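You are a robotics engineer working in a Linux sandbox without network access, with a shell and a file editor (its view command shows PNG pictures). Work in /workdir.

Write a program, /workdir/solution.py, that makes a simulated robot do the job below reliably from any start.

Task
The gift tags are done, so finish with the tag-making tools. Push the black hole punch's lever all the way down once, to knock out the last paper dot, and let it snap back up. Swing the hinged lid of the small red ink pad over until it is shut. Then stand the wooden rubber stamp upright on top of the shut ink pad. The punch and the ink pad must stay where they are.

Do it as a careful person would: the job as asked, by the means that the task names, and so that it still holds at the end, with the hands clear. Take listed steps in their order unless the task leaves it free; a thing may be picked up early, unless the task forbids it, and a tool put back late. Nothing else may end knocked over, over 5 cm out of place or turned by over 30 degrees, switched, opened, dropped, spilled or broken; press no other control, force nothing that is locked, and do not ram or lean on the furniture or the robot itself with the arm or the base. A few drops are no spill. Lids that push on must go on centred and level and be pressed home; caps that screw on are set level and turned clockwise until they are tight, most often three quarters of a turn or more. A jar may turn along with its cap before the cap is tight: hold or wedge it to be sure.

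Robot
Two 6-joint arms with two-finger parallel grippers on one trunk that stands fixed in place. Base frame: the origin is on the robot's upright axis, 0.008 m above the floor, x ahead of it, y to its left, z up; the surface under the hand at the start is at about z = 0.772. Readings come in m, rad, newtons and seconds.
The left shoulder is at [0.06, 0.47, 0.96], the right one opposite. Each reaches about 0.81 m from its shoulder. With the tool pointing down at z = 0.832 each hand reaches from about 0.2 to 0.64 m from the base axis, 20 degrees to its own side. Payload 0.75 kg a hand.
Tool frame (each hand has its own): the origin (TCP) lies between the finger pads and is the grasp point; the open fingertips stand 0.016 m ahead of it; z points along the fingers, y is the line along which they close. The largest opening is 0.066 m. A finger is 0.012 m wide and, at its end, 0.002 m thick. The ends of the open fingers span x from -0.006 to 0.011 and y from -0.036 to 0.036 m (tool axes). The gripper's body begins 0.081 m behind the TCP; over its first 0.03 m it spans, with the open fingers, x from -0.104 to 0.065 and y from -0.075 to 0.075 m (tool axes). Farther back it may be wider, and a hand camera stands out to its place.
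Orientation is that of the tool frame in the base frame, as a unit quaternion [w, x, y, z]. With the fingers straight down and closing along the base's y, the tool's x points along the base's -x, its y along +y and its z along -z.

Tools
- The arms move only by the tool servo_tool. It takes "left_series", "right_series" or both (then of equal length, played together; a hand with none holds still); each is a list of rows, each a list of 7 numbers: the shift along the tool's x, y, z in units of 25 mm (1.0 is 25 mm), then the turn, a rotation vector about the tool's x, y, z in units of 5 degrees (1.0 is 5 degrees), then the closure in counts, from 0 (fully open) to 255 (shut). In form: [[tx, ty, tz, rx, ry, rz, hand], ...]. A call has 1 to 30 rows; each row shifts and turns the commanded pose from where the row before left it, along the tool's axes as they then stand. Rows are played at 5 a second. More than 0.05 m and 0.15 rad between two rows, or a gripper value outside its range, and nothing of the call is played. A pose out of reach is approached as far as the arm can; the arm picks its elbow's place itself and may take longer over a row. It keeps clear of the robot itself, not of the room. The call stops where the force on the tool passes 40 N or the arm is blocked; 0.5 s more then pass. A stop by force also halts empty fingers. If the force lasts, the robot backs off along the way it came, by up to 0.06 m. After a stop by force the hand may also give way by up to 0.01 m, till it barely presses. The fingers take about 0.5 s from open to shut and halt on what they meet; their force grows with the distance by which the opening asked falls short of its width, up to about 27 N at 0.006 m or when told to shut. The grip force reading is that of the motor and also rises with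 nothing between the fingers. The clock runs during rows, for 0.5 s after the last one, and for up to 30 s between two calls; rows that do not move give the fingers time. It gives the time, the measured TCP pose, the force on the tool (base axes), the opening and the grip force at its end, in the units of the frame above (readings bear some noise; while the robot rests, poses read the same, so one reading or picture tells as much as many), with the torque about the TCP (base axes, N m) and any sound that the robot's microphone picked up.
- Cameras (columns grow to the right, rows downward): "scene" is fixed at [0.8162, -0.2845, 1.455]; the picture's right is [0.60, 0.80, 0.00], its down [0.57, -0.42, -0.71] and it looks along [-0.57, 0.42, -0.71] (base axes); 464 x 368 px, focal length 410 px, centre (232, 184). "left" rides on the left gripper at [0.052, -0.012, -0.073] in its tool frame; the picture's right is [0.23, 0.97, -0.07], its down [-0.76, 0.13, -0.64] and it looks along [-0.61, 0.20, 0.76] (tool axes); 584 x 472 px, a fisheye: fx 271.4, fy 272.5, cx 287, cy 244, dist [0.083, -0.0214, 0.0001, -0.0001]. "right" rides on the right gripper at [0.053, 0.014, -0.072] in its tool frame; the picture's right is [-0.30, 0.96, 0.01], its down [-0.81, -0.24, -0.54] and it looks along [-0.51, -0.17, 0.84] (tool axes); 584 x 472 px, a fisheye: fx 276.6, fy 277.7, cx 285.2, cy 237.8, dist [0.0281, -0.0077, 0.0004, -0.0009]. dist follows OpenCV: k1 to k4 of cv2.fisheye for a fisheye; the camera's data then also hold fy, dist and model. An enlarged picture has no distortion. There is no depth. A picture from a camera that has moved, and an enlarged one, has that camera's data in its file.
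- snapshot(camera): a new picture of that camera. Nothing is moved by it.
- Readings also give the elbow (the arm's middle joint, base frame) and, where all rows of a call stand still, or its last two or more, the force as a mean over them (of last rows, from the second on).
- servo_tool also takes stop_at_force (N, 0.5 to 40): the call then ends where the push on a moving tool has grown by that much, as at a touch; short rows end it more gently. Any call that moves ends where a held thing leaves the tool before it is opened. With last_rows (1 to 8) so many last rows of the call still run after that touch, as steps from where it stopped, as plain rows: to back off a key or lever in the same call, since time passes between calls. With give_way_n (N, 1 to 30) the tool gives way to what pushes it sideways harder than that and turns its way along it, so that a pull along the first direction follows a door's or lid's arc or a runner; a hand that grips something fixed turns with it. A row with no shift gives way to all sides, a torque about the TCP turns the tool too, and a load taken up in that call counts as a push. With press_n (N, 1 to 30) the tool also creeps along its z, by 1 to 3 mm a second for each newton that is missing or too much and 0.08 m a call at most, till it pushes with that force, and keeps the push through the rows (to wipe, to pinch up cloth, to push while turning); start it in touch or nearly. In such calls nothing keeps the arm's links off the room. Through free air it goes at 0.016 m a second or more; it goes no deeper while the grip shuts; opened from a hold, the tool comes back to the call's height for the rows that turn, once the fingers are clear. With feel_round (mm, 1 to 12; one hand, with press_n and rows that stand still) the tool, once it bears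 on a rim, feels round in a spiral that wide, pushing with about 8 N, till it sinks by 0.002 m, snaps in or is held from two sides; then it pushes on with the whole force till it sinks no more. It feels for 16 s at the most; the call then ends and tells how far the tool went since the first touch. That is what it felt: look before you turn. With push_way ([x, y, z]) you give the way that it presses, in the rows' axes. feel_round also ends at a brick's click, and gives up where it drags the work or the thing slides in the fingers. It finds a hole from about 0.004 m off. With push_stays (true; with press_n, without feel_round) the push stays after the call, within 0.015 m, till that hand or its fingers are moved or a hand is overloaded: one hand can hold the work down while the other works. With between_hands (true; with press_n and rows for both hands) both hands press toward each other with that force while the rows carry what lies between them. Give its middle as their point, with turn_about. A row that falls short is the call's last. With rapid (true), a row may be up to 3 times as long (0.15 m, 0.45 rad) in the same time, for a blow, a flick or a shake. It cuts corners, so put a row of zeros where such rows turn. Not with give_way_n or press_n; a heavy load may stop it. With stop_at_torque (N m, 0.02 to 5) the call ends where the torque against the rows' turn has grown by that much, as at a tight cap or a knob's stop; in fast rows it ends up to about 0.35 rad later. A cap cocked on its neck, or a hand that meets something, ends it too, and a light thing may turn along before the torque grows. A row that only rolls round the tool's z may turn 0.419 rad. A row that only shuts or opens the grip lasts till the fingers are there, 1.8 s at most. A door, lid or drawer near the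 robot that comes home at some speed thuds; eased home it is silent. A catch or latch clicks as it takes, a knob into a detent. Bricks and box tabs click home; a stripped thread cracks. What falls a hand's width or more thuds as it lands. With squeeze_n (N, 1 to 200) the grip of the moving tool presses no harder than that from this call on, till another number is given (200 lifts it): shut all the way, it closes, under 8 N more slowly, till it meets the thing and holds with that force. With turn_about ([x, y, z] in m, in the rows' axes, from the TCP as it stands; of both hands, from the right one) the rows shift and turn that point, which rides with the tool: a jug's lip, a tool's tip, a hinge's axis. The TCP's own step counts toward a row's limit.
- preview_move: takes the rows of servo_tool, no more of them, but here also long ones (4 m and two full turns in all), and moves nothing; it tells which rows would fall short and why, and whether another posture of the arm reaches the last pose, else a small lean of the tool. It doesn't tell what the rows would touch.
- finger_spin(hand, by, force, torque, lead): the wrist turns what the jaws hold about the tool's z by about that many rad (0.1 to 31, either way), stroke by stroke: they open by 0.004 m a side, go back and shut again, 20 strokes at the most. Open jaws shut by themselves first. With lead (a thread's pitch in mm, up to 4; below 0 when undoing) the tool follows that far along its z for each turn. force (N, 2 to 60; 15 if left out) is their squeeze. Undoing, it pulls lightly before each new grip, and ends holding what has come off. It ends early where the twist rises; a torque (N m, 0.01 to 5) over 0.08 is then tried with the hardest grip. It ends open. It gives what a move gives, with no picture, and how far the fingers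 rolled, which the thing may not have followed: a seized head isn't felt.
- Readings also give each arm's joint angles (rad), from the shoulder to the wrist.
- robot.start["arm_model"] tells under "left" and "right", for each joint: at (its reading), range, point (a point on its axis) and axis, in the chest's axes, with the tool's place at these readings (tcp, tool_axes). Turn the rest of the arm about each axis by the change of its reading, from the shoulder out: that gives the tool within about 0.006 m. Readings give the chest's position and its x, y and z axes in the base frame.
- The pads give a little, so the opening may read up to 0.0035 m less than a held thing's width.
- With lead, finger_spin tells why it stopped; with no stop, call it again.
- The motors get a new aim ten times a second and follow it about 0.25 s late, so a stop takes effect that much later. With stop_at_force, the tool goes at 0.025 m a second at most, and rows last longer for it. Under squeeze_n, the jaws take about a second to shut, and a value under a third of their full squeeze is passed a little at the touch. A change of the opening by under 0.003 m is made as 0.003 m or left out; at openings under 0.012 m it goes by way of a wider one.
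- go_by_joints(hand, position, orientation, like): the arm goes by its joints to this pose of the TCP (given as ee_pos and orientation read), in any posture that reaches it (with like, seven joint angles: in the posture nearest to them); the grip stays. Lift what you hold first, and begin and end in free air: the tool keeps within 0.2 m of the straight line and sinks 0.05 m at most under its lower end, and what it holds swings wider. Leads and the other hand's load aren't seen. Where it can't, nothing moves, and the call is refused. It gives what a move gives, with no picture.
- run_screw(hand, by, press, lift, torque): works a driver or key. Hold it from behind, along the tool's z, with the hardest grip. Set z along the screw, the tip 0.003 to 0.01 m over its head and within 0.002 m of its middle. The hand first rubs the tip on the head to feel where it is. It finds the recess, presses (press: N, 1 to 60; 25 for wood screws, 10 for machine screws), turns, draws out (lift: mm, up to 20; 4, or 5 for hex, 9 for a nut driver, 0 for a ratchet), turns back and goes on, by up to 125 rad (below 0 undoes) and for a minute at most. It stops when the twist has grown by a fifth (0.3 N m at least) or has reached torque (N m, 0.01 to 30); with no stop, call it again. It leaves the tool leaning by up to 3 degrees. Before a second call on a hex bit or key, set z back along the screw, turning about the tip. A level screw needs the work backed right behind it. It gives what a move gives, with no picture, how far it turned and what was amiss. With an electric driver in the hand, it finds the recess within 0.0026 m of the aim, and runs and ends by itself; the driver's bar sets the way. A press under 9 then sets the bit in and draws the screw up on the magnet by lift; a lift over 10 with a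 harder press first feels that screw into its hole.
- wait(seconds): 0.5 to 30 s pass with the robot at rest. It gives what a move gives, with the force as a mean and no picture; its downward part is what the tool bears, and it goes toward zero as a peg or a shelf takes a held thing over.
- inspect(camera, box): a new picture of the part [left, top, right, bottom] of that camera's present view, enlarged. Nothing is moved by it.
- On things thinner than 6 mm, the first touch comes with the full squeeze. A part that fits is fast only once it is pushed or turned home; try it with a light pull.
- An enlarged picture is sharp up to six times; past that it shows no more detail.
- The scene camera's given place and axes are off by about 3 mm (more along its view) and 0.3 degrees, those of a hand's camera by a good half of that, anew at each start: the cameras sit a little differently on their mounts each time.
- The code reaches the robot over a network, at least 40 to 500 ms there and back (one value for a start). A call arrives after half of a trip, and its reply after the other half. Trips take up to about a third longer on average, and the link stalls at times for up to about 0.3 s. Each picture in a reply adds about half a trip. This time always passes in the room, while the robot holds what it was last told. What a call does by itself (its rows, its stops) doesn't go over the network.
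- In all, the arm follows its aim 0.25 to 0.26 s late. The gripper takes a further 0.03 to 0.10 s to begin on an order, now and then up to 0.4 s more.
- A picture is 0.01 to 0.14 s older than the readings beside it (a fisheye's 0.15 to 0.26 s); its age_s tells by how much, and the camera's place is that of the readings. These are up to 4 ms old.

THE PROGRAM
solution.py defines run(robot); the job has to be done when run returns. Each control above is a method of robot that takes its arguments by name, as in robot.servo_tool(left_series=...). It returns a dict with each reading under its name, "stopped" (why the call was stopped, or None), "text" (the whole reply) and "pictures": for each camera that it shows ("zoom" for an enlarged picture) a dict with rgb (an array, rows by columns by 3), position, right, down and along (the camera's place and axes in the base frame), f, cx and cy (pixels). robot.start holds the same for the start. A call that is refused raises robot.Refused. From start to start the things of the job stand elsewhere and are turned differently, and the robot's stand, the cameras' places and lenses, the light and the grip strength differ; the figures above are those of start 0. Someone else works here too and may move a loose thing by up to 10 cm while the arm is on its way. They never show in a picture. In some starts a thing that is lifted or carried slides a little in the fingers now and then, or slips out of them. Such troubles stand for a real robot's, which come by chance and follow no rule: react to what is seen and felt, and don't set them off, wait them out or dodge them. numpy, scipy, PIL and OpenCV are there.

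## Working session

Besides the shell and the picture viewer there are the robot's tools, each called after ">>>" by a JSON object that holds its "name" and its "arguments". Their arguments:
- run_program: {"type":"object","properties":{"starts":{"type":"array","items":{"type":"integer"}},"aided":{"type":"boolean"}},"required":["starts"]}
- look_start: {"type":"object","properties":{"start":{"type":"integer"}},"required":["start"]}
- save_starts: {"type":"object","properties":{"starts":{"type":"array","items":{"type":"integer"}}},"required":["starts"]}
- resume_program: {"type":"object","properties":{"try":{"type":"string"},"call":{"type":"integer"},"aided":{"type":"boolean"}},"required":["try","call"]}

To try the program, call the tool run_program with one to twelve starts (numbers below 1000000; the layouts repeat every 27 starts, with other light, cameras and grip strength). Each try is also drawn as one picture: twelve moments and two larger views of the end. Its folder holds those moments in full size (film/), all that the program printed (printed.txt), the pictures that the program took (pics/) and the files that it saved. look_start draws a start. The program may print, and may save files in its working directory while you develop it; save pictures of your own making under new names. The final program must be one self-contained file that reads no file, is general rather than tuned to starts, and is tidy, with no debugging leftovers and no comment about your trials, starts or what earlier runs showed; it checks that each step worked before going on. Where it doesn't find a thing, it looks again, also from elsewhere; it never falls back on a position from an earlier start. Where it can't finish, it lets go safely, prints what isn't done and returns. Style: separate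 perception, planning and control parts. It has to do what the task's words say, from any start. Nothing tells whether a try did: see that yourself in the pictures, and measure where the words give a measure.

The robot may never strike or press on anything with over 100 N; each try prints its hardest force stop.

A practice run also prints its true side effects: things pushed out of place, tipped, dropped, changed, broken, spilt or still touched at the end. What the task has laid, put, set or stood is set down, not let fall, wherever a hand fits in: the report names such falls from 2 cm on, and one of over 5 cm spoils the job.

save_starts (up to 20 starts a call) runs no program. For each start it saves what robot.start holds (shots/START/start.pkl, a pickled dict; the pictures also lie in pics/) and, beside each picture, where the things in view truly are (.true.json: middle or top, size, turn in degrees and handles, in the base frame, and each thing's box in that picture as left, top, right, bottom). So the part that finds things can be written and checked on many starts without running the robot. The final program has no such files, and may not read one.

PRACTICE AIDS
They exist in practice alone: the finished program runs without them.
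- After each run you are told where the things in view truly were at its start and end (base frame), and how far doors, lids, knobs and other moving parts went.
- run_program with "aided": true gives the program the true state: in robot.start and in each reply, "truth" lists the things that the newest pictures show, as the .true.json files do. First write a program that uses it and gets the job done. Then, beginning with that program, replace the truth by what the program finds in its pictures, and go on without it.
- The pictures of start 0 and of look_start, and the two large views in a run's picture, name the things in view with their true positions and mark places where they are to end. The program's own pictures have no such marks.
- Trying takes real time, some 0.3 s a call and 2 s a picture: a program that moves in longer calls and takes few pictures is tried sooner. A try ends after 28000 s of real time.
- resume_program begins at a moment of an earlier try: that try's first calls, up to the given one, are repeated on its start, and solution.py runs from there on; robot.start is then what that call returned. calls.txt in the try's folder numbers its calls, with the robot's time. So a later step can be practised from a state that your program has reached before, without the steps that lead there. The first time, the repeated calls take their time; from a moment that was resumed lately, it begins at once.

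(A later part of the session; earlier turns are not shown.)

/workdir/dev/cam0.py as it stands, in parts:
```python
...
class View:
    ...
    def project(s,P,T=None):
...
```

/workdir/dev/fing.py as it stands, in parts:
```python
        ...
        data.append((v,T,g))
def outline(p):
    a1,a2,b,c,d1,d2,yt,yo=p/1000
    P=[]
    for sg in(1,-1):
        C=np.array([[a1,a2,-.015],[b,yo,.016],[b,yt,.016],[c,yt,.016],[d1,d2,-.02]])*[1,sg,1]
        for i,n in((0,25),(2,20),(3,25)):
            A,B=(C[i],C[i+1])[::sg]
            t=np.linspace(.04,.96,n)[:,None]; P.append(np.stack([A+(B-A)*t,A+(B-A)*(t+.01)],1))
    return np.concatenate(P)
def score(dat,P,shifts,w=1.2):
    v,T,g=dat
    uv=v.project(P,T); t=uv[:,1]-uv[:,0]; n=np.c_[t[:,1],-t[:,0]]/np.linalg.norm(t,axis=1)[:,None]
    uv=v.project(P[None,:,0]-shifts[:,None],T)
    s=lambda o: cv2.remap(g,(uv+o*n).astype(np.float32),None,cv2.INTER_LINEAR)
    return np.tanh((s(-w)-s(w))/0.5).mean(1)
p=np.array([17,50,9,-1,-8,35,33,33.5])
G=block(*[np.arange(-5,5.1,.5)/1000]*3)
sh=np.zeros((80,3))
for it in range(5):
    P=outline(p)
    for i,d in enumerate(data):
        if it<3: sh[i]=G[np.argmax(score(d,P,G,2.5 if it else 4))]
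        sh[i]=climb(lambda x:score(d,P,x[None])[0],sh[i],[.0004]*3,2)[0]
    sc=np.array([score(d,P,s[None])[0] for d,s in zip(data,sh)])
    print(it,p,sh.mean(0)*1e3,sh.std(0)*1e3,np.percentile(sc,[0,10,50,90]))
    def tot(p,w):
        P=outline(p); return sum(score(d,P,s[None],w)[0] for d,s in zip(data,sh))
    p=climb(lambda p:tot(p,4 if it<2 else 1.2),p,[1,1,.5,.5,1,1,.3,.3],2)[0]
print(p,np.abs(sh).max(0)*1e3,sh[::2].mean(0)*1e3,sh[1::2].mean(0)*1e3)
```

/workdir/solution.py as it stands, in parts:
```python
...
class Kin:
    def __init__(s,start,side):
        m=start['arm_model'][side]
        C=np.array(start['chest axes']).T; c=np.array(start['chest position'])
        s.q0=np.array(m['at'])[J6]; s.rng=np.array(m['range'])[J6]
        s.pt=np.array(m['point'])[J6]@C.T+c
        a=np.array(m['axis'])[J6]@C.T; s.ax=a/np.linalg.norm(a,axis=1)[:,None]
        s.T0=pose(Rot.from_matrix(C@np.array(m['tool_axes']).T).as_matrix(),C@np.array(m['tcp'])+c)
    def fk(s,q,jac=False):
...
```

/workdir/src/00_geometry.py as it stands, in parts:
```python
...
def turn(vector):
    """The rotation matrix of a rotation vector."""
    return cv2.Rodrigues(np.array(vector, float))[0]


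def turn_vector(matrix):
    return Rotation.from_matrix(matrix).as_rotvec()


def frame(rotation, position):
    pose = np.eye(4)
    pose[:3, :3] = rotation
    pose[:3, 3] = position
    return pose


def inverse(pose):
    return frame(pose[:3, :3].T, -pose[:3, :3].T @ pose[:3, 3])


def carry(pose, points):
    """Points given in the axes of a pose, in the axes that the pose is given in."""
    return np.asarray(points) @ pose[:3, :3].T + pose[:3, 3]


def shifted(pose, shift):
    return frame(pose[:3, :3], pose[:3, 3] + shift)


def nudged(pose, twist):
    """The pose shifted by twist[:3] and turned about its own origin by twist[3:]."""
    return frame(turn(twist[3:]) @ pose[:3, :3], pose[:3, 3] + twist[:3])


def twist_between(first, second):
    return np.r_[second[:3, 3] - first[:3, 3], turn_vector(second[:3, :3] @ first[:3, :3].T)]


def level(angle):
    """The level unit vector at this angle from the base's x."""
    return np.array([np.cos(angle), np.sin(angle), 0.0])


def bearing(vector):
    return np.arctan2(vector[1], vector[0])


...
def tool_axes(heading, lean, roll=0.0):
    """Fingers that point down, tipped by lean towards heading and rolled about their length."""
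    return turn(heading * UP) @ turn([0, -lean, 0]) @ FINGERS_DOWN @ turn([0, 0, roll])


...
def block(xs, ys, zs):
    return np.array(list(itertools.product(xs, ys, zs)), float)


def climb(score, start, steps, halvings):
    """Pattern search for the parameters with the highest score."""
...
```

```bash
cd /workdir; python3 - <<'E'
s=open('dev/fing.py').read()
s=s[:s.index('def outline')]+'''
def outline(p):
    a1,a2,b,c,d1,d2,yt,yo,zt=p/1000
    P=[]
    for sg in(1,-1):
        C=np.array([[a1,a2,-.01],[b,yo,zt],[b,yt,zt],[c,yt,zt],[d1,d2,-.02]])*[1,sg,1]
        for i,n in((0,20),(2,12),(3,20)):
            A,B=(C[i],C[i+1])[::sg]
            t=np.linspace(.1,.9,n)[:,None]; P.append(np.stack([A+(B-A)*t,A+(B-A)*(t+.01)],1))
    return np.concatenate(P)
def edges(dat,P,sh,R):
    v,T,g=dat
    uv=v.project(P-sh,T); t=uv[:,1]-uv[:,0]; n=np.c_[t[:,1],-t[:,0]]/np.linalg.norm(t,axis=1)[:,None]
    o=np.arange(-R,R+.01,.25)
    s=lambda k: cv2.remap(g,(uv[:,:1]+(o+k)[None,:,None]*n[:,None]).astype(np.float32),None,cv2.INTER_LINEAR)
    e=s(-1)-s(1)-2*np.abs(s(2)-s(5))-2*np.abs(s(5)-s(9))
    k=e.argmax(1); w=(e.max(1)>0.1)*1.
    return uv[:,0]+o[k][:,None]*n,n*w[:,None]
p=np.array([17,48,9,-1,-12,36,33,33.5,16]); sh=np.zeros((80,3))
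for R in (12,8,5,3,3):
    E=[edges(d,outline(p),s,R) for d,s in zip(data,sh)]
    def res(x):
        P=outline(x[:9]); S=x[9:].reshape(-1,3)
        return np.concatenate([((d[0].project(P[:,0]-s/1000,d[1])-e[0])*e[1]).sum(1) for d,e,s in zip(data,E,S)]+[S.ravel()/1.6*.3,S.mean(0)*100])
    r=least_squares(res,np.r_[p,sh.ravel()*1000],loss='soft_l1',f_scale=.5,max_nfev=12)
    p=r.x[:9];sh=r.x[9:].reshape(-1,3)/1000
    print(p,sh.mean(0)*1e3,sh.std(0)*1e3,np.median(np.abs(r.fun[r.fun!=0])))
print(np.abs(sh).max(0)*1e3,sh[::2].mean(0)*1e3,sh[1::2].mean(0)*1e3,sh[[0,1,10,11,24,25]]*1e3)
'''
open('dev/fing.py','w').write(s)
E
time python3 dev/fing.py
```

```text
[ 13.52  47.06   8.67  -0.54 -13.12  36.11  32.55  35.71  14.74] [-0.    0.14  0.  ] [1.27 1.   1.22] 0.4176929482652947
[ 14.01  45.48   6.98  -0.42 -12.73  35.82  32.44  39.48  14.47] [0.   0.15 0.  ] [1.43 1.03 1.6 ] 0.3635367188045989
[ 14.65  43.25   8.15   0.56 -11.09  34.98  31.77  38.28  12.72] [-0.    0.15  0.  ] [1.42 1.07 1.69] 0.3083523055170034
[15.36 40.97 10.56  2.5  -7.96 33.4  30.53 34.9   9.37] [0.   0.14 0.  ] [1.4  1.28 1.64] 0.276347377496988
[16.43 37.72 12.23  4.5  -4.62 31.71 29.22 33.42  5.89] [ 0.    0.12 -0.  ] [1.38 1.64 1.61] 0.2727975804986123
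[3.6  3.89 4.47] [ 0.15  1.38 -0.21] [-0.15 -1.13  0.21] [[-0.77  1.03 -1.53]
 [-2.12 -2.54  1.54]
 [-1.48  0.17 -0.5 ]
 [-0.93  0.1   0.14]
 [-0.26  1.69 -1.75]
 [ 0.81  0.6   0.47]]
real	0m28.312s
user	0m38.570s
sys	0m0.383s
```

```bash
cd /workdir; sed -i 's/\[S.ravel()\/1.6\*.3,S.mean(0)\*100\]/[S.ravel()\/1.6*.2,np.tile(np.r_[S[::2].mean(0),S[1::2].mean(0),x[8]-16,x[7]-x[6]-.7]*3,100)]/' dev/fing.py; time python3 dev/fing.py
```

```text
[ 13.44  47.59   8.51  -1.24 -14.01  36.57  33.01  33.72  15.98] [0.   0.17 0.02] [1.4  1.07 1.5 ] 0.3734403150980235
[ 12.99  48.59   8.43  -1.27 -13.82  36.39  33.03  33.77  15.98] [-0.    0.16  0.01] [1.49 1.13 1.85] 0.34422180045680756
[ 13.51  46.92   8.58  -1.3  -13.81  36.4   33.04  33.77  15.98] [-0.    0.17  0.01] [1.52 1.16 2.01] 0.2898953946346991
[ 13.51  46.9    8.73  -1.29 -13.92  36.45  33.05  33.77  15.98] [-0.    0.17  0.01] [1.53 1.16 2.03] 0.2730747141529162
[ 13.53  46.81   8.78  -1.3  -13.97  36.47  33.05  33.77  15.98] [-0.    0.17  0.01] [1.53 1.16 2.03] 0.26335794441591887
[ 3.57  2.81 10.05] [ 0.12  0.03 -0.05] [-0.12  0.31  0.08] [[-0.52 -0.43 -1.73]
 [-1.79 -1.06  1.23]
 [-1.19 -1.12 -0.44]
 [-1.15  2.25 -0.35]
 [-2.63  2.81  4.1 ]
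 [ 0.54  1.48  0.54]]
real	0m25.102s
user	0m34.078s
sys	0m0.299s
```

```bash
cd /workdir; cat > src/10_robot.py <<'E'
# ======================================================================================
# The robot's build
# ======================================================================================

MOVING_JOINTS = [0, 1, 3, 4, 5, 6]
FULL_OPENING = 0.066
OPEN, SHUT = 0, 255
PLATFORM = block((-0.25, 0.18), (-0.62, 0.62), (0.70, 0.835))


def fingertip(sign, opening):
    """The middle of one finger's end, in tool axes."""
    return np.array([0.0037, sign * opening / 2, 0.016])


def finger_solid(sign, opening):
    corners = np.vstack([block((-0.0013, 0.0088), (0.0, 0.0015), [0.016]),
                         block((-0.014, 0.018), (0.0035, 0.020), [-0.020]),
                         block((-0.027, 0.028), (0.007, 0.029), [-0.052]),
                         block((-0.022, 0.022), (0.008, 0.030), [-0.081])])
    return (corners + [0, opening / 2, 0]) * [1, sign, 1]


def hand_solids(opening):
    """Convex parts of a hand in tool axes: fingers, rail, motor, housing, camera, wrist."""
    return [finger_solid(1, opening), finger_solid(-1, opening),
            block((-0.022, 0.030), (-0.076, 0.076), (-0.108, -0.081)),
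            block((-0.060, 0.022), (-0.028, 0.028), (-0.142, -0.106)),
            block((-0.106, -0.056), (-0.024, 0.024), (-0.142, -0.093)),
            block((0.020, 0.072), (-0.030, 0.030), (-0.095, -0.064)),
            block((-0.030, 0.030), (-0.030, 0.030), (-0.225, -0.142))]


def edge_points(corners, spacing):
    """Points along the edges of a convex solid."""
    hull = ConvexHull(corners)
    pairs = {tuple(sorted(pair)) for face in hull.simplices
             for pair in itertools.combinations(face, 2)}
    lines = [np.linspace(corners[a], corners[b],
                         int(np.linalg.norm(corners[a] - corners[b]) / spacing) + 2)[1:-1]
             for a, b in pairs]
    return np.vstack([corners[hull.vertices]] + lines)


class Linkage:
    """The kinematics of one arm, as its motors read them."""

    def __init__(self, start, side):
        model = start["arm_model"][side]
        chest = frame(np.array(start["chest axes"]).T, start["chest position"])
        self.zero = np.array(model["at"])[MOVING_JOINTS]
        self.limits = np.array(model["range"])[MOVING_JOINTS]
        self.points = carry(chest, np.array(model["point"])[MOVING_JOINTS])
        axes = np.array(model["axis"])[MOVING_JOINTS] @ chest[:3, :3].T
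        self.axes = axes / np.linalg.norm(axes, axis=1, keepdims=True)
        tool = chest @ frame(np.array(model["tool_axes"]).T, model["tcp"])
        self.tool = frame(turn(turn_vector(tool[:3, :3])), tool[:3, 3])
        self.sign = SIDES[side]
        self.shoulder = self.points[1]
        self.wrist_length = np.linalg.norm(self.tool[:3, 3] - self.points[4])

    def chain(self, joints):
        """The tool's pose, and a point and the direction of each joint's axis."""
        moved, points, axes = np.eye(4), np.empty((6, 3)), np.empty((6, 3))
        for i, angle in enumerate(joints - self.zero):
            points[i], axes[i] = carry(moved, self.points[i]), moved[:3, :3] @ self.axes[i]
            rotation = turn(self.axes[i] * angle)
            moved = moved @ frame(rotation, self.points[i] - rotation @ self.points[i])
        return moved @ self.tool, points, axes

    def pose(self, joints):
        return self.chain(joints)[0]

    def pose_and_jacobian(self, joints):
        pose, points, axes = self.chain(joints)
        return pose, np.vstack([np.cross(axes, pose[:3, 3] - points).T, axes.T])

    def gravity(self, joints):
        """Roughly the torque of the arm's own weight at each joint, in N m."""
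        pose, points, axes = self.chain(joints)
        middles = np.vstack([(points[:5] + points[1:]) / 2, carry(pose, [-0.01, 0, -0.09])])
        weights = -9.81 * np.array([0.0, 0.8, 0.32, 0.41, 0.12, 0.7])
        levers = [weights[i:] @ (middles[i:] - points[i]) for i in range(6)]
        return np.sum(np.cross(levers, UP) * axes, axis=1)

    def stretch(self, pose):
        """How far the wrist is from the shoulder when the tool has this pose."""
        return np.linalg.norm(pose[:3, 3] - self.wrist_length * pose[:3, 2] - self.shoulder)

    def rough_posture(self, pose):
        """An elbow-up posture from which the exact one for a pose can be sought."""
        heading = bearing(pose[:3, 3] - self.wrist_length * pose[:3, 2] - self.shoulder)
        joints = np.array([-self.sign * heading, 0.5, 1.4, 0.0, 1.1, 0.0])
        rolled = self.pose(joints)[:3, :3].T @ pose[:3, :3]
        joints[5] = -self.sign * np.arctan2(rolled[1, 0] - rolled[0, 1], rolled[0, 0] + rolled[1, 1])
        return joints

    def solve(self, pose, near=None):
        """The joint angles for a pose, or None where the arm cannot take it with ease."""
        if self.stretch(pose) > 0.592:
            return None
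        joints = self.rough_posture(pose) if near is None else np.array(near)
        for _ in range(25):
            now, jacobian = self.pose_and_jacobian(joints)
            error = twist_between(now, pose)
            if np.abs(error).max() < 2e-5:
                inside = np.all(joints > self.limits[:, 0] + 0.07) and np.all(joints < self.limits[:, 1] - 0.07)
                return joints if inside and joints[4] > 0.12 else None
            step = jacobian.T @ np.linalg.solve(jacobian @ jacobian.T + 1e-5 * np.eye(6), error)
            joints = joints + step * min(1.0, 0.5 / np.abs(step).max())
        return None

    def solids(self, joints, opening):
        """Convex parts that cover the whole arm, in base axes."""
        pose, points, _ = self.chain(joints)
        girth = block(*[(-0.04, 0.04)] * 3)
        links = [np.vstack([points[a] + girth, points[b] + girth]) for a, b in ((1, 2), (2, 4))]
        return links + [carry(pose, solid) for solid in hand_solids(opening)]


E
cat > src/20_views.py <<'E'
# ======================================================================================
# Perception: cameras, the table map, and where the hands truly are
# ======================================================================================

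def blur(image, sigma):
    return cv2.GaussianBlur(image, (0, 0), sigma)


def sample(image, pixels):
    """The image's values at these pixel positions; zero outside it."""
    return cv2.remap(image, pixels.astype(np.float32), None, cv2.INTER_LINEAR)


def log_grey(rgb):
    return np.log(cv2.cvtColor(rgb, cv2.COLOR_RGB2GRAY).astype(np.float32) + 20)


class View:
    """One picture with its camera; `shown` marks the pixels that the robot does not hide."""

    def __init__(self, picture):
        self.rgb = np.ascontiguousarray(picture["rgb"], np.uint8)
        self.focal = np.array([picture["f"], picture.get("fy", picture["f"])])
        self.centre = np.array([picture["cx"], picture["cy"]]) - 0.5
        self.lens = np.array(picture["dist"]) if picture.get("model") == "fisheye" else None
        axes = np.array([picture["right"], picture["down"], picture["along"]]).T
        self.pose = frame(turn(turn_vector(axes)), picture["position"])
        self.shown = np.ones(self.rgb.shape[:2], np.uint8)
        if self.lens is not None:
            rows, columns = np.indices(self.shown.shape)
            rim = np.hypot(columns - self.centre[0], rows - self.centre[1]) > self.shown.shape[1] / 2
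            self.shown[rim] = 0

    def project(self, points, pose=None):
        pose = self.pose if pose is None else pose
        seen = (points - pose[:3, 3]) @ pose[:3, :3]
        if self.lens is None:
            gain = 1 / np.maximum(seen[..., 2], 0.02)
        else:
            radius = np.hypot(seen[..., 0], seen[..., 1]) + 1e-12
            angle = np.arctan2(radius, seen[..., 2])
            square = np.minimum(angle, 1.5) ** 2
            k1, k2, k3, k4 = self.lens
            gain = angle * (1 + square * (k1 + square * (k2 + square * (k3 + square * k4)))) / radius
        return self.centre + self.focal * seen[..., :2] * gain[..., None]

    def hide(self, solids, margin=0):
        for solid in solids:
            outline = cv2.convexHull(np.round(self.project(solid)).astype(np.int32))
            cv2.fillConvexPoly(self.shown, outline, 0)
            if margin:
                cv2.polylines(self.shown, [outline], True, 0, 2 * margin)

    def flattened(self, cells):
        """The picture laid onto a grid of points, and which of them it shows."""
        pixels = self.project(cells)
        return sample(self.rgb, pixels), sample(self.shown * np.uint8(255), pixels) == 255


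def grain(rgb, valid, fine, coarse):
    """A picture's pattern between two scales, at even contrast."""
    grey = log_grey(rgb)
    weight = valid.astype(np.float32)
    band = blur(grey * weight, fine) / (blur(weight, fine) + 1e-6) \
        - blur(grey * weight, coarse) / (blur(weight, coarse) + 1e-6)
    band *= weight
    return band / np.sqrt(blur(band * band, 2 * coarse) + 0.02 ** 2)


def match_patches(first, valid, second, half, reach, stride, least):
    """Rows of (row, column) in the first pattern and (row, column) of its like in the second."""
    usable = cv2.erode(valid.astype(np.uint8), np.ones((2 * half - 3,) * 2, np.uint8))
    padded = cv2.copyMakeBorder(second, reach, reach, reach, reach, cv2.BORDER_CONSTANT, value=0)
    matches = []
    for i in range(half, first.shape[0] - half, stride):
        for j in range(half, first.shape[1] - half, stride):
            patch = first[i - half:i + half + 1, j - half:j + half + 1]
            if not usable[i, j] or patch.std() < 0.5:
                continue
            window = padded[i - half:i + half + 1 + 2 * reach, j - half:j + half + 1 + 2 * reach]
            likeness = cv2.matchTemplate(window, patch, cv2.TM_CCOEFF_NORMED)
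            _, peak, _, (b, a) = cv2.minMaxLoc(likeness)
            if peak > least and 0 < a < 2 * reach and 0 < b < 2 * reach:
                before = np.array([likeness[a - 1, b], likeness[a, b - 1]])
                after = np.array([likeness[a + 1, b], likeness[a, b + 1]])
                between = 0.5 * (before - after) / (before + after - 2 * peak - 1e-6)
                matches.append([i, j, *(between + [i + a - reach, j + b - reach])])
    return np.array(matches).reshape(-1, 4)


class TableMap:
    """The table top seen from above, in 1 mm cells. Its axes are the base's as the
    scene camera has them, and all places of things and hands are given in them."""

    CORNER, CELL, SHAPE = np.array([0.20, -0.48]), 0.001, (560, 940)

    def __init__(self, height):
        self.height = height
        self.cells = self.places(np.moveaxis(np.indices(self.SHAPE), 0, -1))
        self.known = np.zeros(self.SHAPE, bool)
        self.coarse = np.zeros(self.SHAPE, np.float32)
        self.fine = np.zeros(self.SHAPE, np.float32)

    def places(self, indices):
        flat = self.CORNER + self.CELL * indices
        return np.concatenate([flat, np.full(flat.shape[:-1] + (1,), self.height)], axis=-1)

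    def lay_flat(self, view):
        image, valid = view.flattened(self.cells)
        if view.lens is not None:
            away = self.cells - view.pose[:3, 3]
            valid &= np.einsum("ijk,ijk->ij", away, away) < 0.8 * (view.pose[2, 3] - self.height)
        return image, valid

    def add(self, views):
        """Fill the cells that are still unknown from pictures of one camera."""
        mosaic, covered = np.zeros(self.SHAPE + (3,), np.uint8), np.zeros(self.SHAPE, bool)
        for view in views:
            image, valid = self.lay_flat(view)
            mosaic[valid] = image[valid]
            covered |= valid
        fresh = covered & ~self.known
        self.coarse[fresh] = grain(mosaic, covered, 1.5, 6)[fresh]
        self.fine[fresh] = grain(mosaic, covered, 1, 4)[fresh]
        self.known |= covered

    def locate(self, view):
        """Correct a hand view's pose by the table's grain. Gives the matched pixels and
        places, or None, with the pose as it was, where too little of the table is seen."""
        guess = view.pose
        for rough in (True, False, False):
            image, valid = self.lay_flat(view)
            if rough:
                matches = 2 * match_patches(grain(image, valid, 1.5, 6)[::2, ::2], (valid & self.known)[::2, ::2],
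                                            self.coarse[::2, ::2], 10, 26, 8, 0.45)
            else:
                matches = match_patches(grain(image, valid, 1, 4), valid & self.known, self.fine, 12, 5, 13, 0.6)
            if len(matches) >= 12:
                _, agreeing = cv2.findHomography(matches[:, :2], matches[:, 2:], cv2.RANSAC, 3.0 if rough else 1.2)
                matches = matches[agreeing.ravel() > 0]
            if len(matches) < (12 if rough else 25):
                if rough:
                    continue
                view.pose = guess
                return None
            pixels, places = view.project(self.places(matches[:, :2])), self.places(matches[:, 2:])
            view.pose = resect(view, pixels, places)[0]
        return pixels, places


def resect(view, pixels, places):
    """The camera pose that best shows these places at these pixels, and what is left over."""
    fit = least_squares(lambda twist: (view.project(places, nudged(view.pose, twist)) - pixels).ravel(),
                        np.zeros(6), loss="soft_l1", f_scale=0.5, x_scale=0.01)
    return nudged(view.pose, fit.x), fit.fun


def finger_outline():
    """Short steps along the outline that the open fingers' ends show to their own camera."""
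    corners = np.array([[0.0135, 0.0468, -0.010], [0.0088, 0.0338, 0.016], [0.0088, 0.033, 0.016],
                        [-0.0013, 0.033, 0.016], [-0.014, 0.0365, -0.020]])
    shares = np.linspace(0.08, 0.92, 16)[:, None, None] + np.array([0.0, 0.01])[:, None]
    steps = []
    for sign, first in itertools.product((1, -1), (0, 2, 3)):
        start, end = (corners[first:first + 2] * [1, sign, 1])[::sign]
        steps.append(start + (end - start) * shares)
    return np.concatenate(steps)


def true_mount(views, mount):
    """A hand camera's pose on its tool, corrected by where its pictures show the fingertips."""
    steps = finger_outline()
    along = np.diff(views[0].project(steps, mount), axis=1)[:, 0]
    inward = along[:, ::-1] * [1, -1] / np.linalg.norm(along, axis=1, keepdims=True)
    greys = [blur(log_grey(view.rgb), 0.6) for view in views]

    def sharpness(shifts):
        pixels = views[0].project(steps[None, :, 0] - shifts[:, None], mount)
        total = 0
        for grey in greys:
            outside, edge, inside = (sample(grey, pixels + depth * inward) for depth in (-1.3, 1.3, 5))
            total += np.tanh(np.abs(outside - edge) / 0.3) - 0.3 * np.tanh(np.abs(edge - inside) / 0.3)
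        return total.mean(axis=1)

    shifts = block(*[np.linspace(-0.006, 0.006, 21)] * 3)
    best, _ = climb(lambda shift: sharpness(shift[None])[0], shifts[np.argmax(sharpness(shifts))], [0.0003] * 3, 2)
    return shifted(mount, best)


E
cat > src/50_arm.py <<'E'
# ======================================================================================
# Control
# ======================================================================================

class Arm:
    """Drives one arm along joint paths, making up for its joints' sag and friction."""

    def __init__(self, robot, side):
        self.robot, self.side = robot, side
        self.linkage = Linkage(robot.start, side)
        self.grip = OPEN
        self.way = np.zeros(6)
        self.extra_lead = np.zeros((2, 6))
        self.take(robot.start)
        self.aim = None

    def take(self, reply):
        """Keep this arm's readings from a reply."""
        w, x, y, z = reply[f"{self.side}_orientation"]
        self.read_pose = frame(Rotation.from_quat([x, y, z, w]).as_matrix(), reply[f"{self.side}_ee_pos"])
        joints = np.array(reply[f"{self.side}_joint angles"])[MOVING_JOINTS]
        pose, jacobian = self.linkage.pose_and_jacobian(joints)
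        self.joints = joints + np.linalg.lstsq(jacobian, twist_between(pose, self.read_pose), rcond=0.005)[0]
        self.opening = reply[f"{self.side}_grip_width"]
        self.force = np.array(reply.get(f"{self.side}_mean force", reply[f"{self.side}_force"]))
        self.reply = reply

    def lead(self, joints, way):
        """How far each motor's aim has to lie from its joint to keep it moving this way."""
        load = self.linkage.gravity(joints)
        sag = load * [0, 0.0034, 0.0013, 0.010, 0.006, 0]
        friction = np.abs(load) * [0, 0.0024, 0.001, 0, 0, 0] + [0.003, 0.003, 0.003, 0.003, 0.004, 0.004]
        return way * friction - sag + np.where(way > 0, *self.extra_lead)

    def jump(self, joints):
        """Go through free air by the robot's own joint move, which also settles the aim."""
        pose = self.linkage.pose(joints)
        x, y, z, w = Rotation.from_matrix(pose[:3, :3]).as_quat()
        self.take(self.robot.go_by_joints(hand=self.side, position=pose[:3, 3].tolist(),
                                          orientation=[float(v) for v in (w, x, y, z)],
                                          like=np.insert(joints, 2, 0.0).tolist()))
        self.aim = np.array(joints)

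    def play(self, aims, **options):
        """Send motor aims, one to a row. Tells whether all of them were played."""
        for first in range(0, len(aims), 30):
            batch = aims[first:first + 30]
            poses = [self.linkage.pose(aim) for aim in [self.aim] + batch]
            steps = [inverse(a) @ b for a, b in zip(poses, poses[1:])]
            rows = [(step[:3, 3] / 0.025).tolist() + (np.degrees(turn_vector(step[:3, :3])) / 5).tolist() + [self.grip]
                    for step in steps]
            reply = self.robot.servo_tool(**{f"{self.side}_series": rows}, **options)
            self.take(reply)
            if reply["stopped"] or "out of reach" in reply["text"]:
                self.aim = self.joints
                return False
            self.aim = batch[-1]
        return True

    def follow(self, path, pace):
        """Move through these postures at a pace in metres a second."""
        start, last, aims = self.joints, self.joints, []
        for goal in path:
            twist = twist_between(self.linkage.pose(last), self.linkage.pose(goal))
            length = max(np.linalg.norm(twist[:3]), 0.3 * np.linalg.norm(twist[3:]), 0.2 * np.abs(goal - last).max())
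            count = int(length / (0.2 * pace)) + 1
            self.way = np.where(np.abs(goal - last) > 0.001, np.sign(goal - last), self.way)
            aims += [joints + self.lead(joints, self.way) for joints in np.linspace(last, goal, count + 1)[1:]]
            last = goal
        return self.play(aims + aims[-1:] * 2)


E
cat > dev/rec.py <<'E'


import pickle as _pickle, time as _time, traceback as _tb
_LOG = []
def note(*a):
    _LOG.append(('note', a, None))
class _Rec:
    def __init__(s, robot):
        s._r = robot; s.start = robot.start; s.Refused = robot.Refused
        _LOG.append(('start', {}, robot.start))
    def __getattr__(s, name):
        f = getattr(s._r, name)
        def call(**k):
            try: r = f(**k)
            except s.Refused as e:
                _LOG.append((name, k, {'refused': str(e)})); raise
            _LOG.append((name, k, r)); return r
        return call
_run = run
def run(robot):
    try: _run(_Rec(robot))
    finally: _pickle.dump(_LOG, open('log.pkl', 'wb'))
E
cat > dev/x_survey.py <<'E'
def run(robot):
    arms={s:Arm(robot,s) for s in SIDES}
    tr={t['name']:t for t in robot.start['truth']}
    park={}
    for s,a in arms.items():
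        park[s]=a.linkage.solve(frame(tool_axes(0,0.1),[0.25,0.27*SIDES[s],1.04])); a.jump(park[s])
    for j in range(3):
        for i in range(3):
            robot.inspect(camera='scene',box=[i*154,j*122,i*154+156,j*122+124])
    sc=View(robot.start['pictures']['scene'])
    for n,k,rad in(('hole punch lever','centre',.1),('ink pad lid','pivot',.08),('rubber stamp','centre',.07)):
        c=np.array(tr[n][k]); u,v=sc.project(c); h=sc.focal[0]*rad/np.linalg.norm(c-sc.pose[:3,3])
        robot.inspect(camera='scene',box=[int(max(0,u-h)),int(max(0,v-h)),int(min(464,u+h)),int(min(368,v+h))])
    rng=np.random.default_rng(int(robot.start['left_ee_pos'][0]*1e4))
    z=tr['rubber stamp']['foot_top_z'][0]
    for s,a in arms.items():
        g=SIDES[s]
        for (x,y,zz,h,l,r) in[(0.34,0.10,0.99,0,0.2,0),(0.50,0.13,0.95,-0.7,0.35,0),(0.46,0.28,0.96,-1.5,0.25,0)]:
            q=a.linkage.solve(frame(tool_axes(h*g,l,r),[x,y*g,zz]))
            a.follow([q],0.15); note('slow',s,a.aim,a.joints,q,a.way,0.15); robot.snapshot(camera=s)
        c=np.array(tr['hole punch lever' if s=='left' else 'rubber stamp']['centre']); h=bearing(c-a.linkage.shoulder)
        q=a.linkage.solve(frame(tool_axes(h,0.5),c-0.04*level(h)+[0,0,.085])); a.follow([q],0.1); robot.snapshot(camera=s)
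        c=np.array(tr['ink pad lid']['pivot']); h=bearing(c-a.linkage.shoulder)
        T=frame(tool_axes(h,0.55),c-0.09*level(h)+[0,0,.135])
        q=a.linkage.solve(T); a.follow([q],0.1); robot.snapshot(camera=s)
        for k in range(8):
            q=a.linkage.solve(shifted(T,rng.uniform(-.015,.015,3)),a.joints)
            if q is None: continue
            q0=a.joints; a.follow([q],0.03); note('slow',s,a.aim,a.joints,q,a.way,0.03,q0,a.linkage.gravity(q))
        a.follow([park[s]],0.15)
    a.robot.inspect(camera='scene',box=[0,0,40,30])
E
cat > dev/mk.sh <<'E'
cd /workdir; cat src/[0-5]*.py "$@" dev/rec.py > solution.py
E
bash dev/mk.sh dev/x_survey.py; python3 -c "
import pickle,numpy as np
from solution import *
d=pickle.load(open('shots/0/start.pkl','rb'))
for s,g in SIDES.items():
  L=Linkage(d,s)
  print(L.solve(frame(tool_axes(0,0.1),[0.25,0.27*g,1.04])))
  for (x,y,zz,h,l,r) in[(0.34,0.10,0.99,0,0.2,0),(0.50,0.13,0.95,-0.7,0.35,0),(0.46,0.28,0.96,-1.5,0.25,0)]: print(L.solve(frame(tool_axes(h*g,l,r),[x,y*g,zz])))
"; df -h /workdir | tail -1
```

```text
[ 0.86602196 -0.31439643  1.96851305 -0.07636694  1.42336455  0.87364584]
[ 0.99478328  0.29666056  1.42038074 -0.17223734  1.31847816  1.02782363]
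[ 0.65229649  0.49036957  1.27823367  0.0191696   1.02412665 -0.05595412]
[ 0.34171145  0.25210185  1.5960164   0.24461661  1.20203906 -1.23752839]
[ 0.86563905 -0.31578521  1.96960806 -0.07623424  1.42371714  0.87382266]
[ 0.99441826  0.29535733  1.4221512  -0.17213063  1.3181007   1.0281204 ]
[ 0.6517358   0.48893265  1.28036699  0.01929967  1.02344164 -0.05596033]
[ 0.34090273  0.25067291  1.5978138   0.24483092  1.20170919 -1.23787665]
/dev/vda        252G  2.0G   80G   3% /
```

>>> {"name": "run_program", "arguments": {"starts": [1,2,3,8,12,15,24,28], "aided": true}}

```text
start 1: the program ran to its end; ended at 92 s after 53 calls; force stops 0; side effects: none; picture: runs/006_start1/film.png
truly, at the start (base frame, m): hole punch lever middle [0.425, 0.182, 0.84], turned to -0.0 degrees (shut 0.0, open 16.0); ink pad lid middle [0.417, -0.065, 0.793], turned to -0.0 degrees (shut 0.0, open 180.0); rubber stamp middle [0.345, -0.027, 0.821], turned 75.0 degrees; red ink pad middle [0.441, -0.116, 0.79], turned 26.0 degrees; hole punch middle [0.43, 0.191, 0.801], turned -32.0 degrees; foam tape roll middle [0.596, 0.065, 0.787], turned -89.0 degrees; fox card middle [0.556, -0.071, 0.783], turned -78.0 degrees; greeting card middle [0.573, 0.228, 0.783], turned -89.0 degrees; paper hat cutout middle [0.578, -0.026, 0.783], turned 61.0 degrees; plywood sledge shape middle [0.609, -0.002, 0.785], turned 70.0 degrees; paper poinsettia middle [0.612, 0.001, 0.783], turned 64.0 degrees; paper poinsettia middle [0.628, 0.017, 0.783], turned -14.0 degrees; frosted paper sprig middle [0.603, -0.094, 0.783], turned 46.0 degrees; paper baubles cutout middle [0.625, -0.037, 0.784], turned -130.0 degrees; paper deer cutout middle [0.626, -0.112, 0.783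], turned 24.0 degrees; paper poinsettia middle [0.643, -0.004, 0.783], turned -1.0 degrees
truly, at the end (base frame, m): hole punch lever middle [0.425, 0.182, 0.84], turned to -0.0 degrees (shut 0.0, open 16.0); ink pad lid middle [0.417, -0.065, 0.793], turned to -0.0 degrees (shut 0.0, open 180.0); rubber stamp middle [0.345, -0.027, 0.821], turned 75.0 degrees; red ink pad middle [0.441, -0.116, 0.79], turned 26.0 degrees; hole punch middle [0.43, 0.191, 0.801], turned -32.0 degrees; greeting card middle [0.573, 0.228, 0.783], turned -89.0 degrees; fox card middle [0.556, -0.071, 0.783], turned -78.0 degrees; clear wrapper middle [0.591, -0.423, 0.788], its own corners [[0.557, -0.42, 0.783], [0.565, -0.444, 0.783], [0.624, -0.42, 0.783], [0.619, -0.405, 0.783]], 72% lying open
truly, parts that move: hole punch lever turns from 0 (shut) to 16 (open) degrees: -0 at the start, -0 to -0 on the way, -0 at the end; ink pad lid turns from 0 (shut) to 180 (open) degrees: -0 at the start, -0 to -0 on the way, -0 at the end

start 2: the program ran to its end; ended at 87 s after 53 calls; force stops 0; side effects: none; picture: runs/006_start2/film.png
truly, at the start (base frame, m): hole punch lever middle [0.503, 0.187, 0.829], turned to -0.0 degrees (shut 0.0, open 16.0); ink pad lid middle [0.284, 0.037, 0.784], turned to -0.0 degrees (shut 0.0, open 180.0); rubber stamp middle [0.57, -0.218, 0.813], turned -174.0 degrees; red ink pad middle [0.332, 0.008, 0.782], turned 59.0 degrees; fox card middle [0.582, -0.157, 0.774], turned 152.0 degrees; paper hat cutout middle [0.613, -0.037, 0.775], turned 82.0 degrees; frosted paper sprig middle [0.645, -0.121, 0.774], turned 41.0 degrees; paper deer cutout middle [0.666, -0.141, 0.775], turned 19.0 degrees; plywood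 sledge shape middle [0.659, -0.03, 0.776], turned 65.0 degrees; paper baubles cutout middle [0.672, -0.066, 0.775], turned -135.0 degrees; paper poinsettia middle [0.662, -0.027, 0.774], turned 58.0 degrees; foam tape roll middle [0.653, 0.038, 0.779], turned -95.0 degrees; hole punch middle [0.512, 0.189, 0.792], turned -79.0 degrees; paper poinsettia middle [0.68, -0.013, 0.775], turned -19.0 degrees; paper poinsettia middle [0.693, -0.036, 0.774], turned -6.0 degrees
truly, at the end (base frame, m): hole punch lever middle [0.503, 0.187, 0.829], turned to -0.0 degrees (shut 0.0, open 16.0); ink pad lid middle [0.284, 0.037, 0.784], turned to -0.0 degrees (shut 0.0, open 180.0); rubber stamp middle [0.57, -0.218, 0.813], turned -174.0 degrees; red ink pad middle [0.332, 0.008, 0.782], turned 59.0 degrees; hole punch middle [0.512, 0.189, 0.792], turned -79.0 degrees; fox card middle [0.582, -0.157, 0.774], turned 152.0 degrees
truly, parts that move: hole punch lever turns from 0 (shut) to 16 (open) degrees: -0 at the start, -0 to -0 on the way, -0 at the end; ink pad lid turns from 0 (shut) to 180 (open) degrees: -0 at the start, -0 to -0 on the way, -0 at the end

start 3: the program ran to its end; ended at 83 s after 53 calls; force stops 0; side effects: none; picture: runs/006_start3/film.png
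truly, at the start (base frame, m): hole punch lever middle [0.507, 0.183, 0.846], turned to -0.0 degrees (shut 0.0, open 16.0); ink pad lid middle [0.458, 0.105, 0.799], turned to -0.0 degrees (shut 0.0, open 180.0); rubber stamp middle [0.458, -0.244, 0.827], turned -143.0 degrees; red ink pad middle [0.434, 0.054, 0.796], turned -25.0 degrees; fox card middle [0.559, -0.132, 0.789], turned -179.0 degrees; hole punch middle [0.517, 0.18, 0.807], turned -105.0 degrees; paper hat cutout middle [0.621, -0.055, 0.789], turned 144.0 degrees; frosted paper sprig middle [0.649, -0.128, 0.788], turned 40.0 degrees; plywood sledge shape middle [0.665, -0.038, 0.791], turned 64.0 degrees; paper deer cutout middle [0.67, -0.149, 0.789], turned 17.0 degrees; paper poinsettia middle [0.668, -0.035, 0.788], turned 57.0 degrees; paper baubles cutout middle [0.677, -0.074, 0.79], turned -137.0 degrees; foam tape roll middle [0.66, 0.03, 0.793], turned -96.0 degrees; paper poinsettia middle [0.687, -0.021, 0.789], turned -20.0 degrees; paper poinsettia middle [0.699, -0.044, 0.789], turned -7.0 degrees; small paper poinsettia middle [0.707, -0.065, 0.789], turned 82.0 degrees
truly, at the end (base frame, m): hole punch lever middle [0.507, 0.183, 0.846], turned to -0.0 degrees (shut 0.0, open 16.0); ink pad lid middle [0.458, 0.105, 0.799], turned to -0.0 degrees (shut 0.0, open 180.0); rubber stamp middle [0.458, -0.244, 0.827], turned -143.0 degrees; red ink pad middle [0.434, 0.054, 0.796], turned -25.0 degrees; hole punch middle [0.517, 0.18, 0.807], turned -105.0 degrees; fox card middle [0.559, -0.132, 0.789], turned -179.0 degrees
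truly, parts that move: hole punch lever turns from 0 (shut) to 16 (open) degrees: -0 at the start, -0 to -0 on the way, -0 at the end; ink pad lid turns from 0 (shut) to 180 (open) degrees: -0 at the start, -0 to -0 on the way, -0 at the end

start 8: the program ran to its end; ended at 69 s after 53 calls; force stops 0; side effects: none; picture: runs/006_start8/film.png
truly, at the start (base frame, m): hole punch lever middle [0.477, 0.149, 0.828], turned to -0.0 degrees (shut 0.0, open 16.0); ink pad lid middle [0.412, -0.032, 0.783], turned to -0.0 degrees (shut 0.0, open 180.0); rubber stamp middle [0.474, -0.156, 0.812], turned -162.0 degrees; red ink pad middle [0.451, 0.008, 0.781], turned 136.0 degrees; hole punch middle [0.486, 0.146, 0.791], turned -108.0 degrees; fox card middle [0.573, -0.203, 0.773], turned -22.0 degrees; paper hat cutout middle [0.601, -0.102, 0.773], turned 157.0 degrees; frosted paper sprig middle [0.626, -0.167, 0.773], turned 42.0 degrees; paper deer cutout middle [0.648, -0.187, 0.774], turned 20.0 degrees; plywood sledge shape middle [0.638, -0.076, 0.775], turned 66.0 degrees; paper baubles cutout middle [0.652, -0.112, 0.774], turned -134.0 degrees; paper poinsettia middle [0.642, -0.073, 0.773], turned 59.0 degrees; foam tape roll middle [0.63, -0.008, 0.777], turned -93.0 degrees; greeting card middle [0.626, 0.166, 0.773], turned -38.0 degrees; paper snowball cutout middle [0.671, -0.101, 0.773], turned 8.0 degrees; paper poinsettia middle [0.659, -0.059, 0.773], turned -18.0 degrees
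truly, at the end (base frame, m): hole punch lever middle [0.477, 0.149, 0.828], turned to -0.0 degrees (shut 0.0, open 16.0); ink pad lid middle [0.412, -0.032, 0.783], turned to -0.0 degrees (shut 0.0, open 180.0); rubber stamp middle [0.474, -0.156, 0.812], turned -162.0 degrees; red ink pad middle [0.451, 0.008, 0.781], turned 136.0 degrees; hole punch middle [0.486, 0.146, 0.791], turned -108.0 degrees; fox card middle [0.573, -0.203, 0.773], turned -22.0 degrees
truly, parts that move: hole punch lever turns from 0 (shut) to 16 (open) degrees: -0 at the start, -0 to -0 on the way, -0 at the end; ink pad lid turns from 0 (shut) to 180 (open) degrees: -0 at the start, -0 to -0 on the way, -0 at the end

start 12: the program ran to its end; ended at 74 s after 53 calls; force stops 0; side effects: none; picture: runs/006_start12/film.png
truly, at the start (base frame, m): hole punch lever middle [0.476, 0.222, 0.839], turned to -0.0 degrees (shut 0.0, open 16.0); ink pad lid middle [0.444, -0.031, 0.793], turned to -0.0 degrees (shut 0.0, open 180.0); rubber stamp middle [0.378, -0.135, 0.822], turned 76.0 degrees; red ink pad middle [0.425, 0.023, 0.791], turned -160.0 degrees; fox card middle [0.578, -0.145, 0.783], turned 178.0 degrees; frosted paper sprig middle [0.637, -0.074, 0.783], turned 42.0 degrees; paper hat cutout middle [0.621, -0.006, 0.784], turned 85.0 degrees; paper deer cutout middle [0.659, -0.094, 0.784], turned 20.0 degrees
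truly, at the end (base frame, m): hole punch lever middle [0.476, 0.222, 0.839], turned to -0.0 degrees (shut 0.0, open 16.0); ink pad lid middle [0.444, -0.031, 0.793], turned to -0.0 degrees (shut 0.0, open 180.0); rubber stamp middle [0.378, -0.135, 0.822], turned 76.0 degrees; red ink pad middle [0.425, 0.023, 0.791], turned -160.0 degrees; hole punch middle [0.482, 0.23, 0.801], turned -39.0 degrees; fox card middle [0.578, -0.145, 0.783], turned 178.0 degrees
truly, parts that move: hole punch lever turns from 0 (shut) to 16 (open) degrees: -0 at the start, -0 to -0 on the way, -0 at the end; ink pad lid turns from 0 (shut) to 180 (open) degrees: -0 at the start, -0 to -0 on the way, -0 at the end

start 15: the program ran to its end; ended at 72 s after 53 calls; force stops 0; side effects: none; picture: runs/006_start15/film.png
truly, at the start (base frame, m): hole punch lever middle [0.449, 0.196, 0.842], turned to -0.0 degrees (shut 0.0, open 16.0); ink pad lid middle [0.505, 0.099, 0.798], turned to -0.0 degrees (shut 0.0, open 180.0); rubber stamp middle [0.574, -0.225, 0.827], turned -103.0 degrees; red ink pad middle [0.473, 0.052, 0.796], turned -35.0 degrees; hole punch middle [0.459, 0.197, 0.805], turned -84.0 degrees; greeting card middle [0.617, 0.244, 0.788], turned -29.0 degrees; fox card middle [0.585, -0.081, 0.788], turned -13.0 degrees; patterned paper sheet middle [0.608, 0.421, 0.788], its own corners [[0.54, 0.483, 0.788], [0.545, 0.353, 0.788], [0.675, 0.358, 0.788], [0.67, 0.488, 0.788]], 100% lying open; paper hat cutout middle [0.637, -0.017, 0.788], turned 121.0 degrees; foam tape roll middle [0.645, 0.077, 0.792], turned -84.0 degrees; frosted paper sprig middle [0.667, -0.08, 0.788], turned 52.0 degrees; plywood sledge shape middle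 [0.664, 0.012, 0.79], turned 76.0 degrees; paper poinsettia middle [0.667, 0.015, 0.788], turned 69.0 degrees; paper baubles cutout middle [0.683, -0.021, 0.789], turned -124.0 degrees; paper deer cutout middle [0.692, -0.096, 0.789], turned 30.0 degrees; paper poinsettia middle [0.682, 0.032, 0.788], turned -8.0 degrees
truly, at the end (base frame, m): hole punch lever middle [0.449, 0.196, 0.842], turned to -0.0 degrees (shut 0.0, open 16.0); ink pad lid middle [0.505, 0.099, 0.798], turned to -0.0 degrees (shut 0.0, open 180.0); rubber stamp middle [0.574, -0.225, 0.827], turned -103.0 degrees; red ink pad middle [0.473, 0.052, 0.796], turned -35.0 degrees; hole punch middle [0.459, 0.197, 0.805], turned -84.0 degrees; greeting card middle [0.617, 0.244, 0.788], turned -29.0 degrees
truly, parts that move: hole punch lever turns from 0 (shut) to 16 (open) degrees: -0 at the start, -0 to -0 on the way, -0 at the end; ink pad lid turns from 0 (shut) to 180 (open) degrees: -0 at the start, -0 to -0 on the way, -0 at the end

start 24: the program ran to its end; ended at 74 s after 53 calls; force stops 0; side effects: none; picture: runs/006_start24/film.png
truly, at the start (base frame, m): hole punch lever middle [0.458, 0.152, 0.831], turned to -0.0 degrees (shut 0.0, open 16.0); ink pad lid middle [0.452, 0.039, 0.787], turned to -0.0 degrees (shut 0.0, open 180.0); rubber stamp middle [0.406, -0.189, 0.816], turned 105.0 degrees; red ink pad middle [0.396, 0.045, 0.785], turned -97.0 degrees; hole punch middle [0.465, 0.145, 0.794], turned -133.0 degrees; fox card middle [0.571, -0.138, 0.777], turned -68.0 degrees; paper hat cutout middle [0.591, -0.102, 0.778], turned 127.0 degrees; frosted paper sprig middle [0.616, -0.168, 0.777], turned 41.0 degrees; plywood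 sledge shape middle [0.631, -0.077, 0.779], turned 65.0 degrees; paper poinsettia middle [0.634, -0.074, 0.777], turned 58.0 degrees; foam tape roll middle [0.624, -0.009, 0.781], turned -95.0 degrees; paper baubles cutout middle [0.643, -0.113, 0.778], turned -135.0 degrees; paper deer cutout middle [0.638, -0.188, 0.778], turned 19.0 degrees; paper poinsettia middle [0.652, -0.06, 0.777], turned -19.0 degrees; paper poinsettia middle [0.665, -0.083, 0.777], turned -6.0 degrees; small paper poinsettia middle [0.673, -0.103, 0.778], turned 83.0 degrees
truly, at the end (base frame, m): hole punch lever middle [0.458, 0.152, 0.831], turned to -0.0 degrees (shut 0.0, open 16.0); ink pad lid middle [0.452, 0.039, 0.787], turned to -0.0 degrees (shut 0.0, open 180.0); rubber stamp middle [0.406, -0.189, 0.816], turned 105.0 degrees; red ink pad middle [0.396, 0.045, 0.785], turned -97.0 degrees; hole punch middle [0.465, 0.145, 0.794], turned -133.0 degrees; fox card middle [0.571, -0.138, 0.777], turned -68.0 degrees
truly, parts that move: hole punch lever turns from 0 (shut) to 16 (open) degrees: -0 at the start, -0 to -0 on the way, -0 at the end; ink pad lid turns from 0 (shut) to 180 (open) degrees: -0 at the start, -0 to -0 on the way, -0 at the end

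start 28: the program ran to its end; ended at 77 s after 53 calls; force stops 0; side effects: none; picture: runs/006_start28/film.png
truly, at the start (base frame, m): hole punch lever middle [0.425, 0.182, 0.84], turned to -0.0 degrees (shut 0.0, open 16.0); ink pad lid middle [0.417, -0.065, 0.793], turned to -0.0 degrees (shut 0.0, open 180.0); rubber stamp middle [0.345, -0.027, 0.821], turned 75.0 degrees; red ink pad middle [0.441, -0.116, 0.79], turned 26.0 degrees; hole punch middle [0.43, 0.191, 0.801], turned -32.0 degrees; foam tape roll middle [0.596, 0.065, 0.787], turned -89.0 degrees; paper hat cutout middle [0.578, -0.026, 0.783], turned 61.0 degrees; fox card middle [0.556, -0.071, 0.783], turned -78.0 degrees; greeting card middle [0.573, 0.228, 0.783], turned -89.0 degrees; plywood sledge shape middle [0.609, -0.002, 0.785], turned 70.0 degrees; paper poinsettia middle [0.612, 0.001, 0.783], turned 64.0 degrees
truly, at the end (base frame, m): hole punch lever middle [0.425, 0.182, 0.84], turned to -0.0 degrees (shut 0.0, open 16.0); ink pad lid middle [0.417, -0.065, 0.793], turned to -0.0 degrees (shut 0.0, open 180.0); rubber stamp middle [0.345, -0.027, 0.821], turned 75.0 degrees; red ink pad middle [0.441, -0.116, 0.79], turned 26.0 degrees; hole punch middle [0.43, 0.191, 0.801], turned -32.0 degrees; greeting card middle [0.573, 0.228, 0.783], turned -89.0 degrees; fox card middle [0.556, -0.071, 0.783], turned -78.0 degrees; patterned paper sheet middle [0.591, 0.41, 0.783], its own corners [[0.53, 0.479, 0.783], [0.523, 0.349, 0.783], [0.652, 0.342, 0.783], [0.659, 0.472, 0.783]], 100% lying open
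truly, parts that move: hole punch lever turns from 0 (shut) to 16 (open) degrees: -0 at the start, -0 to -0 on the way, -0 at the end; ink pad lid turns from 0 (shut) to 180 (open) degrees: -0 at the start, -0 to -0 on the way, -0 at the end
```

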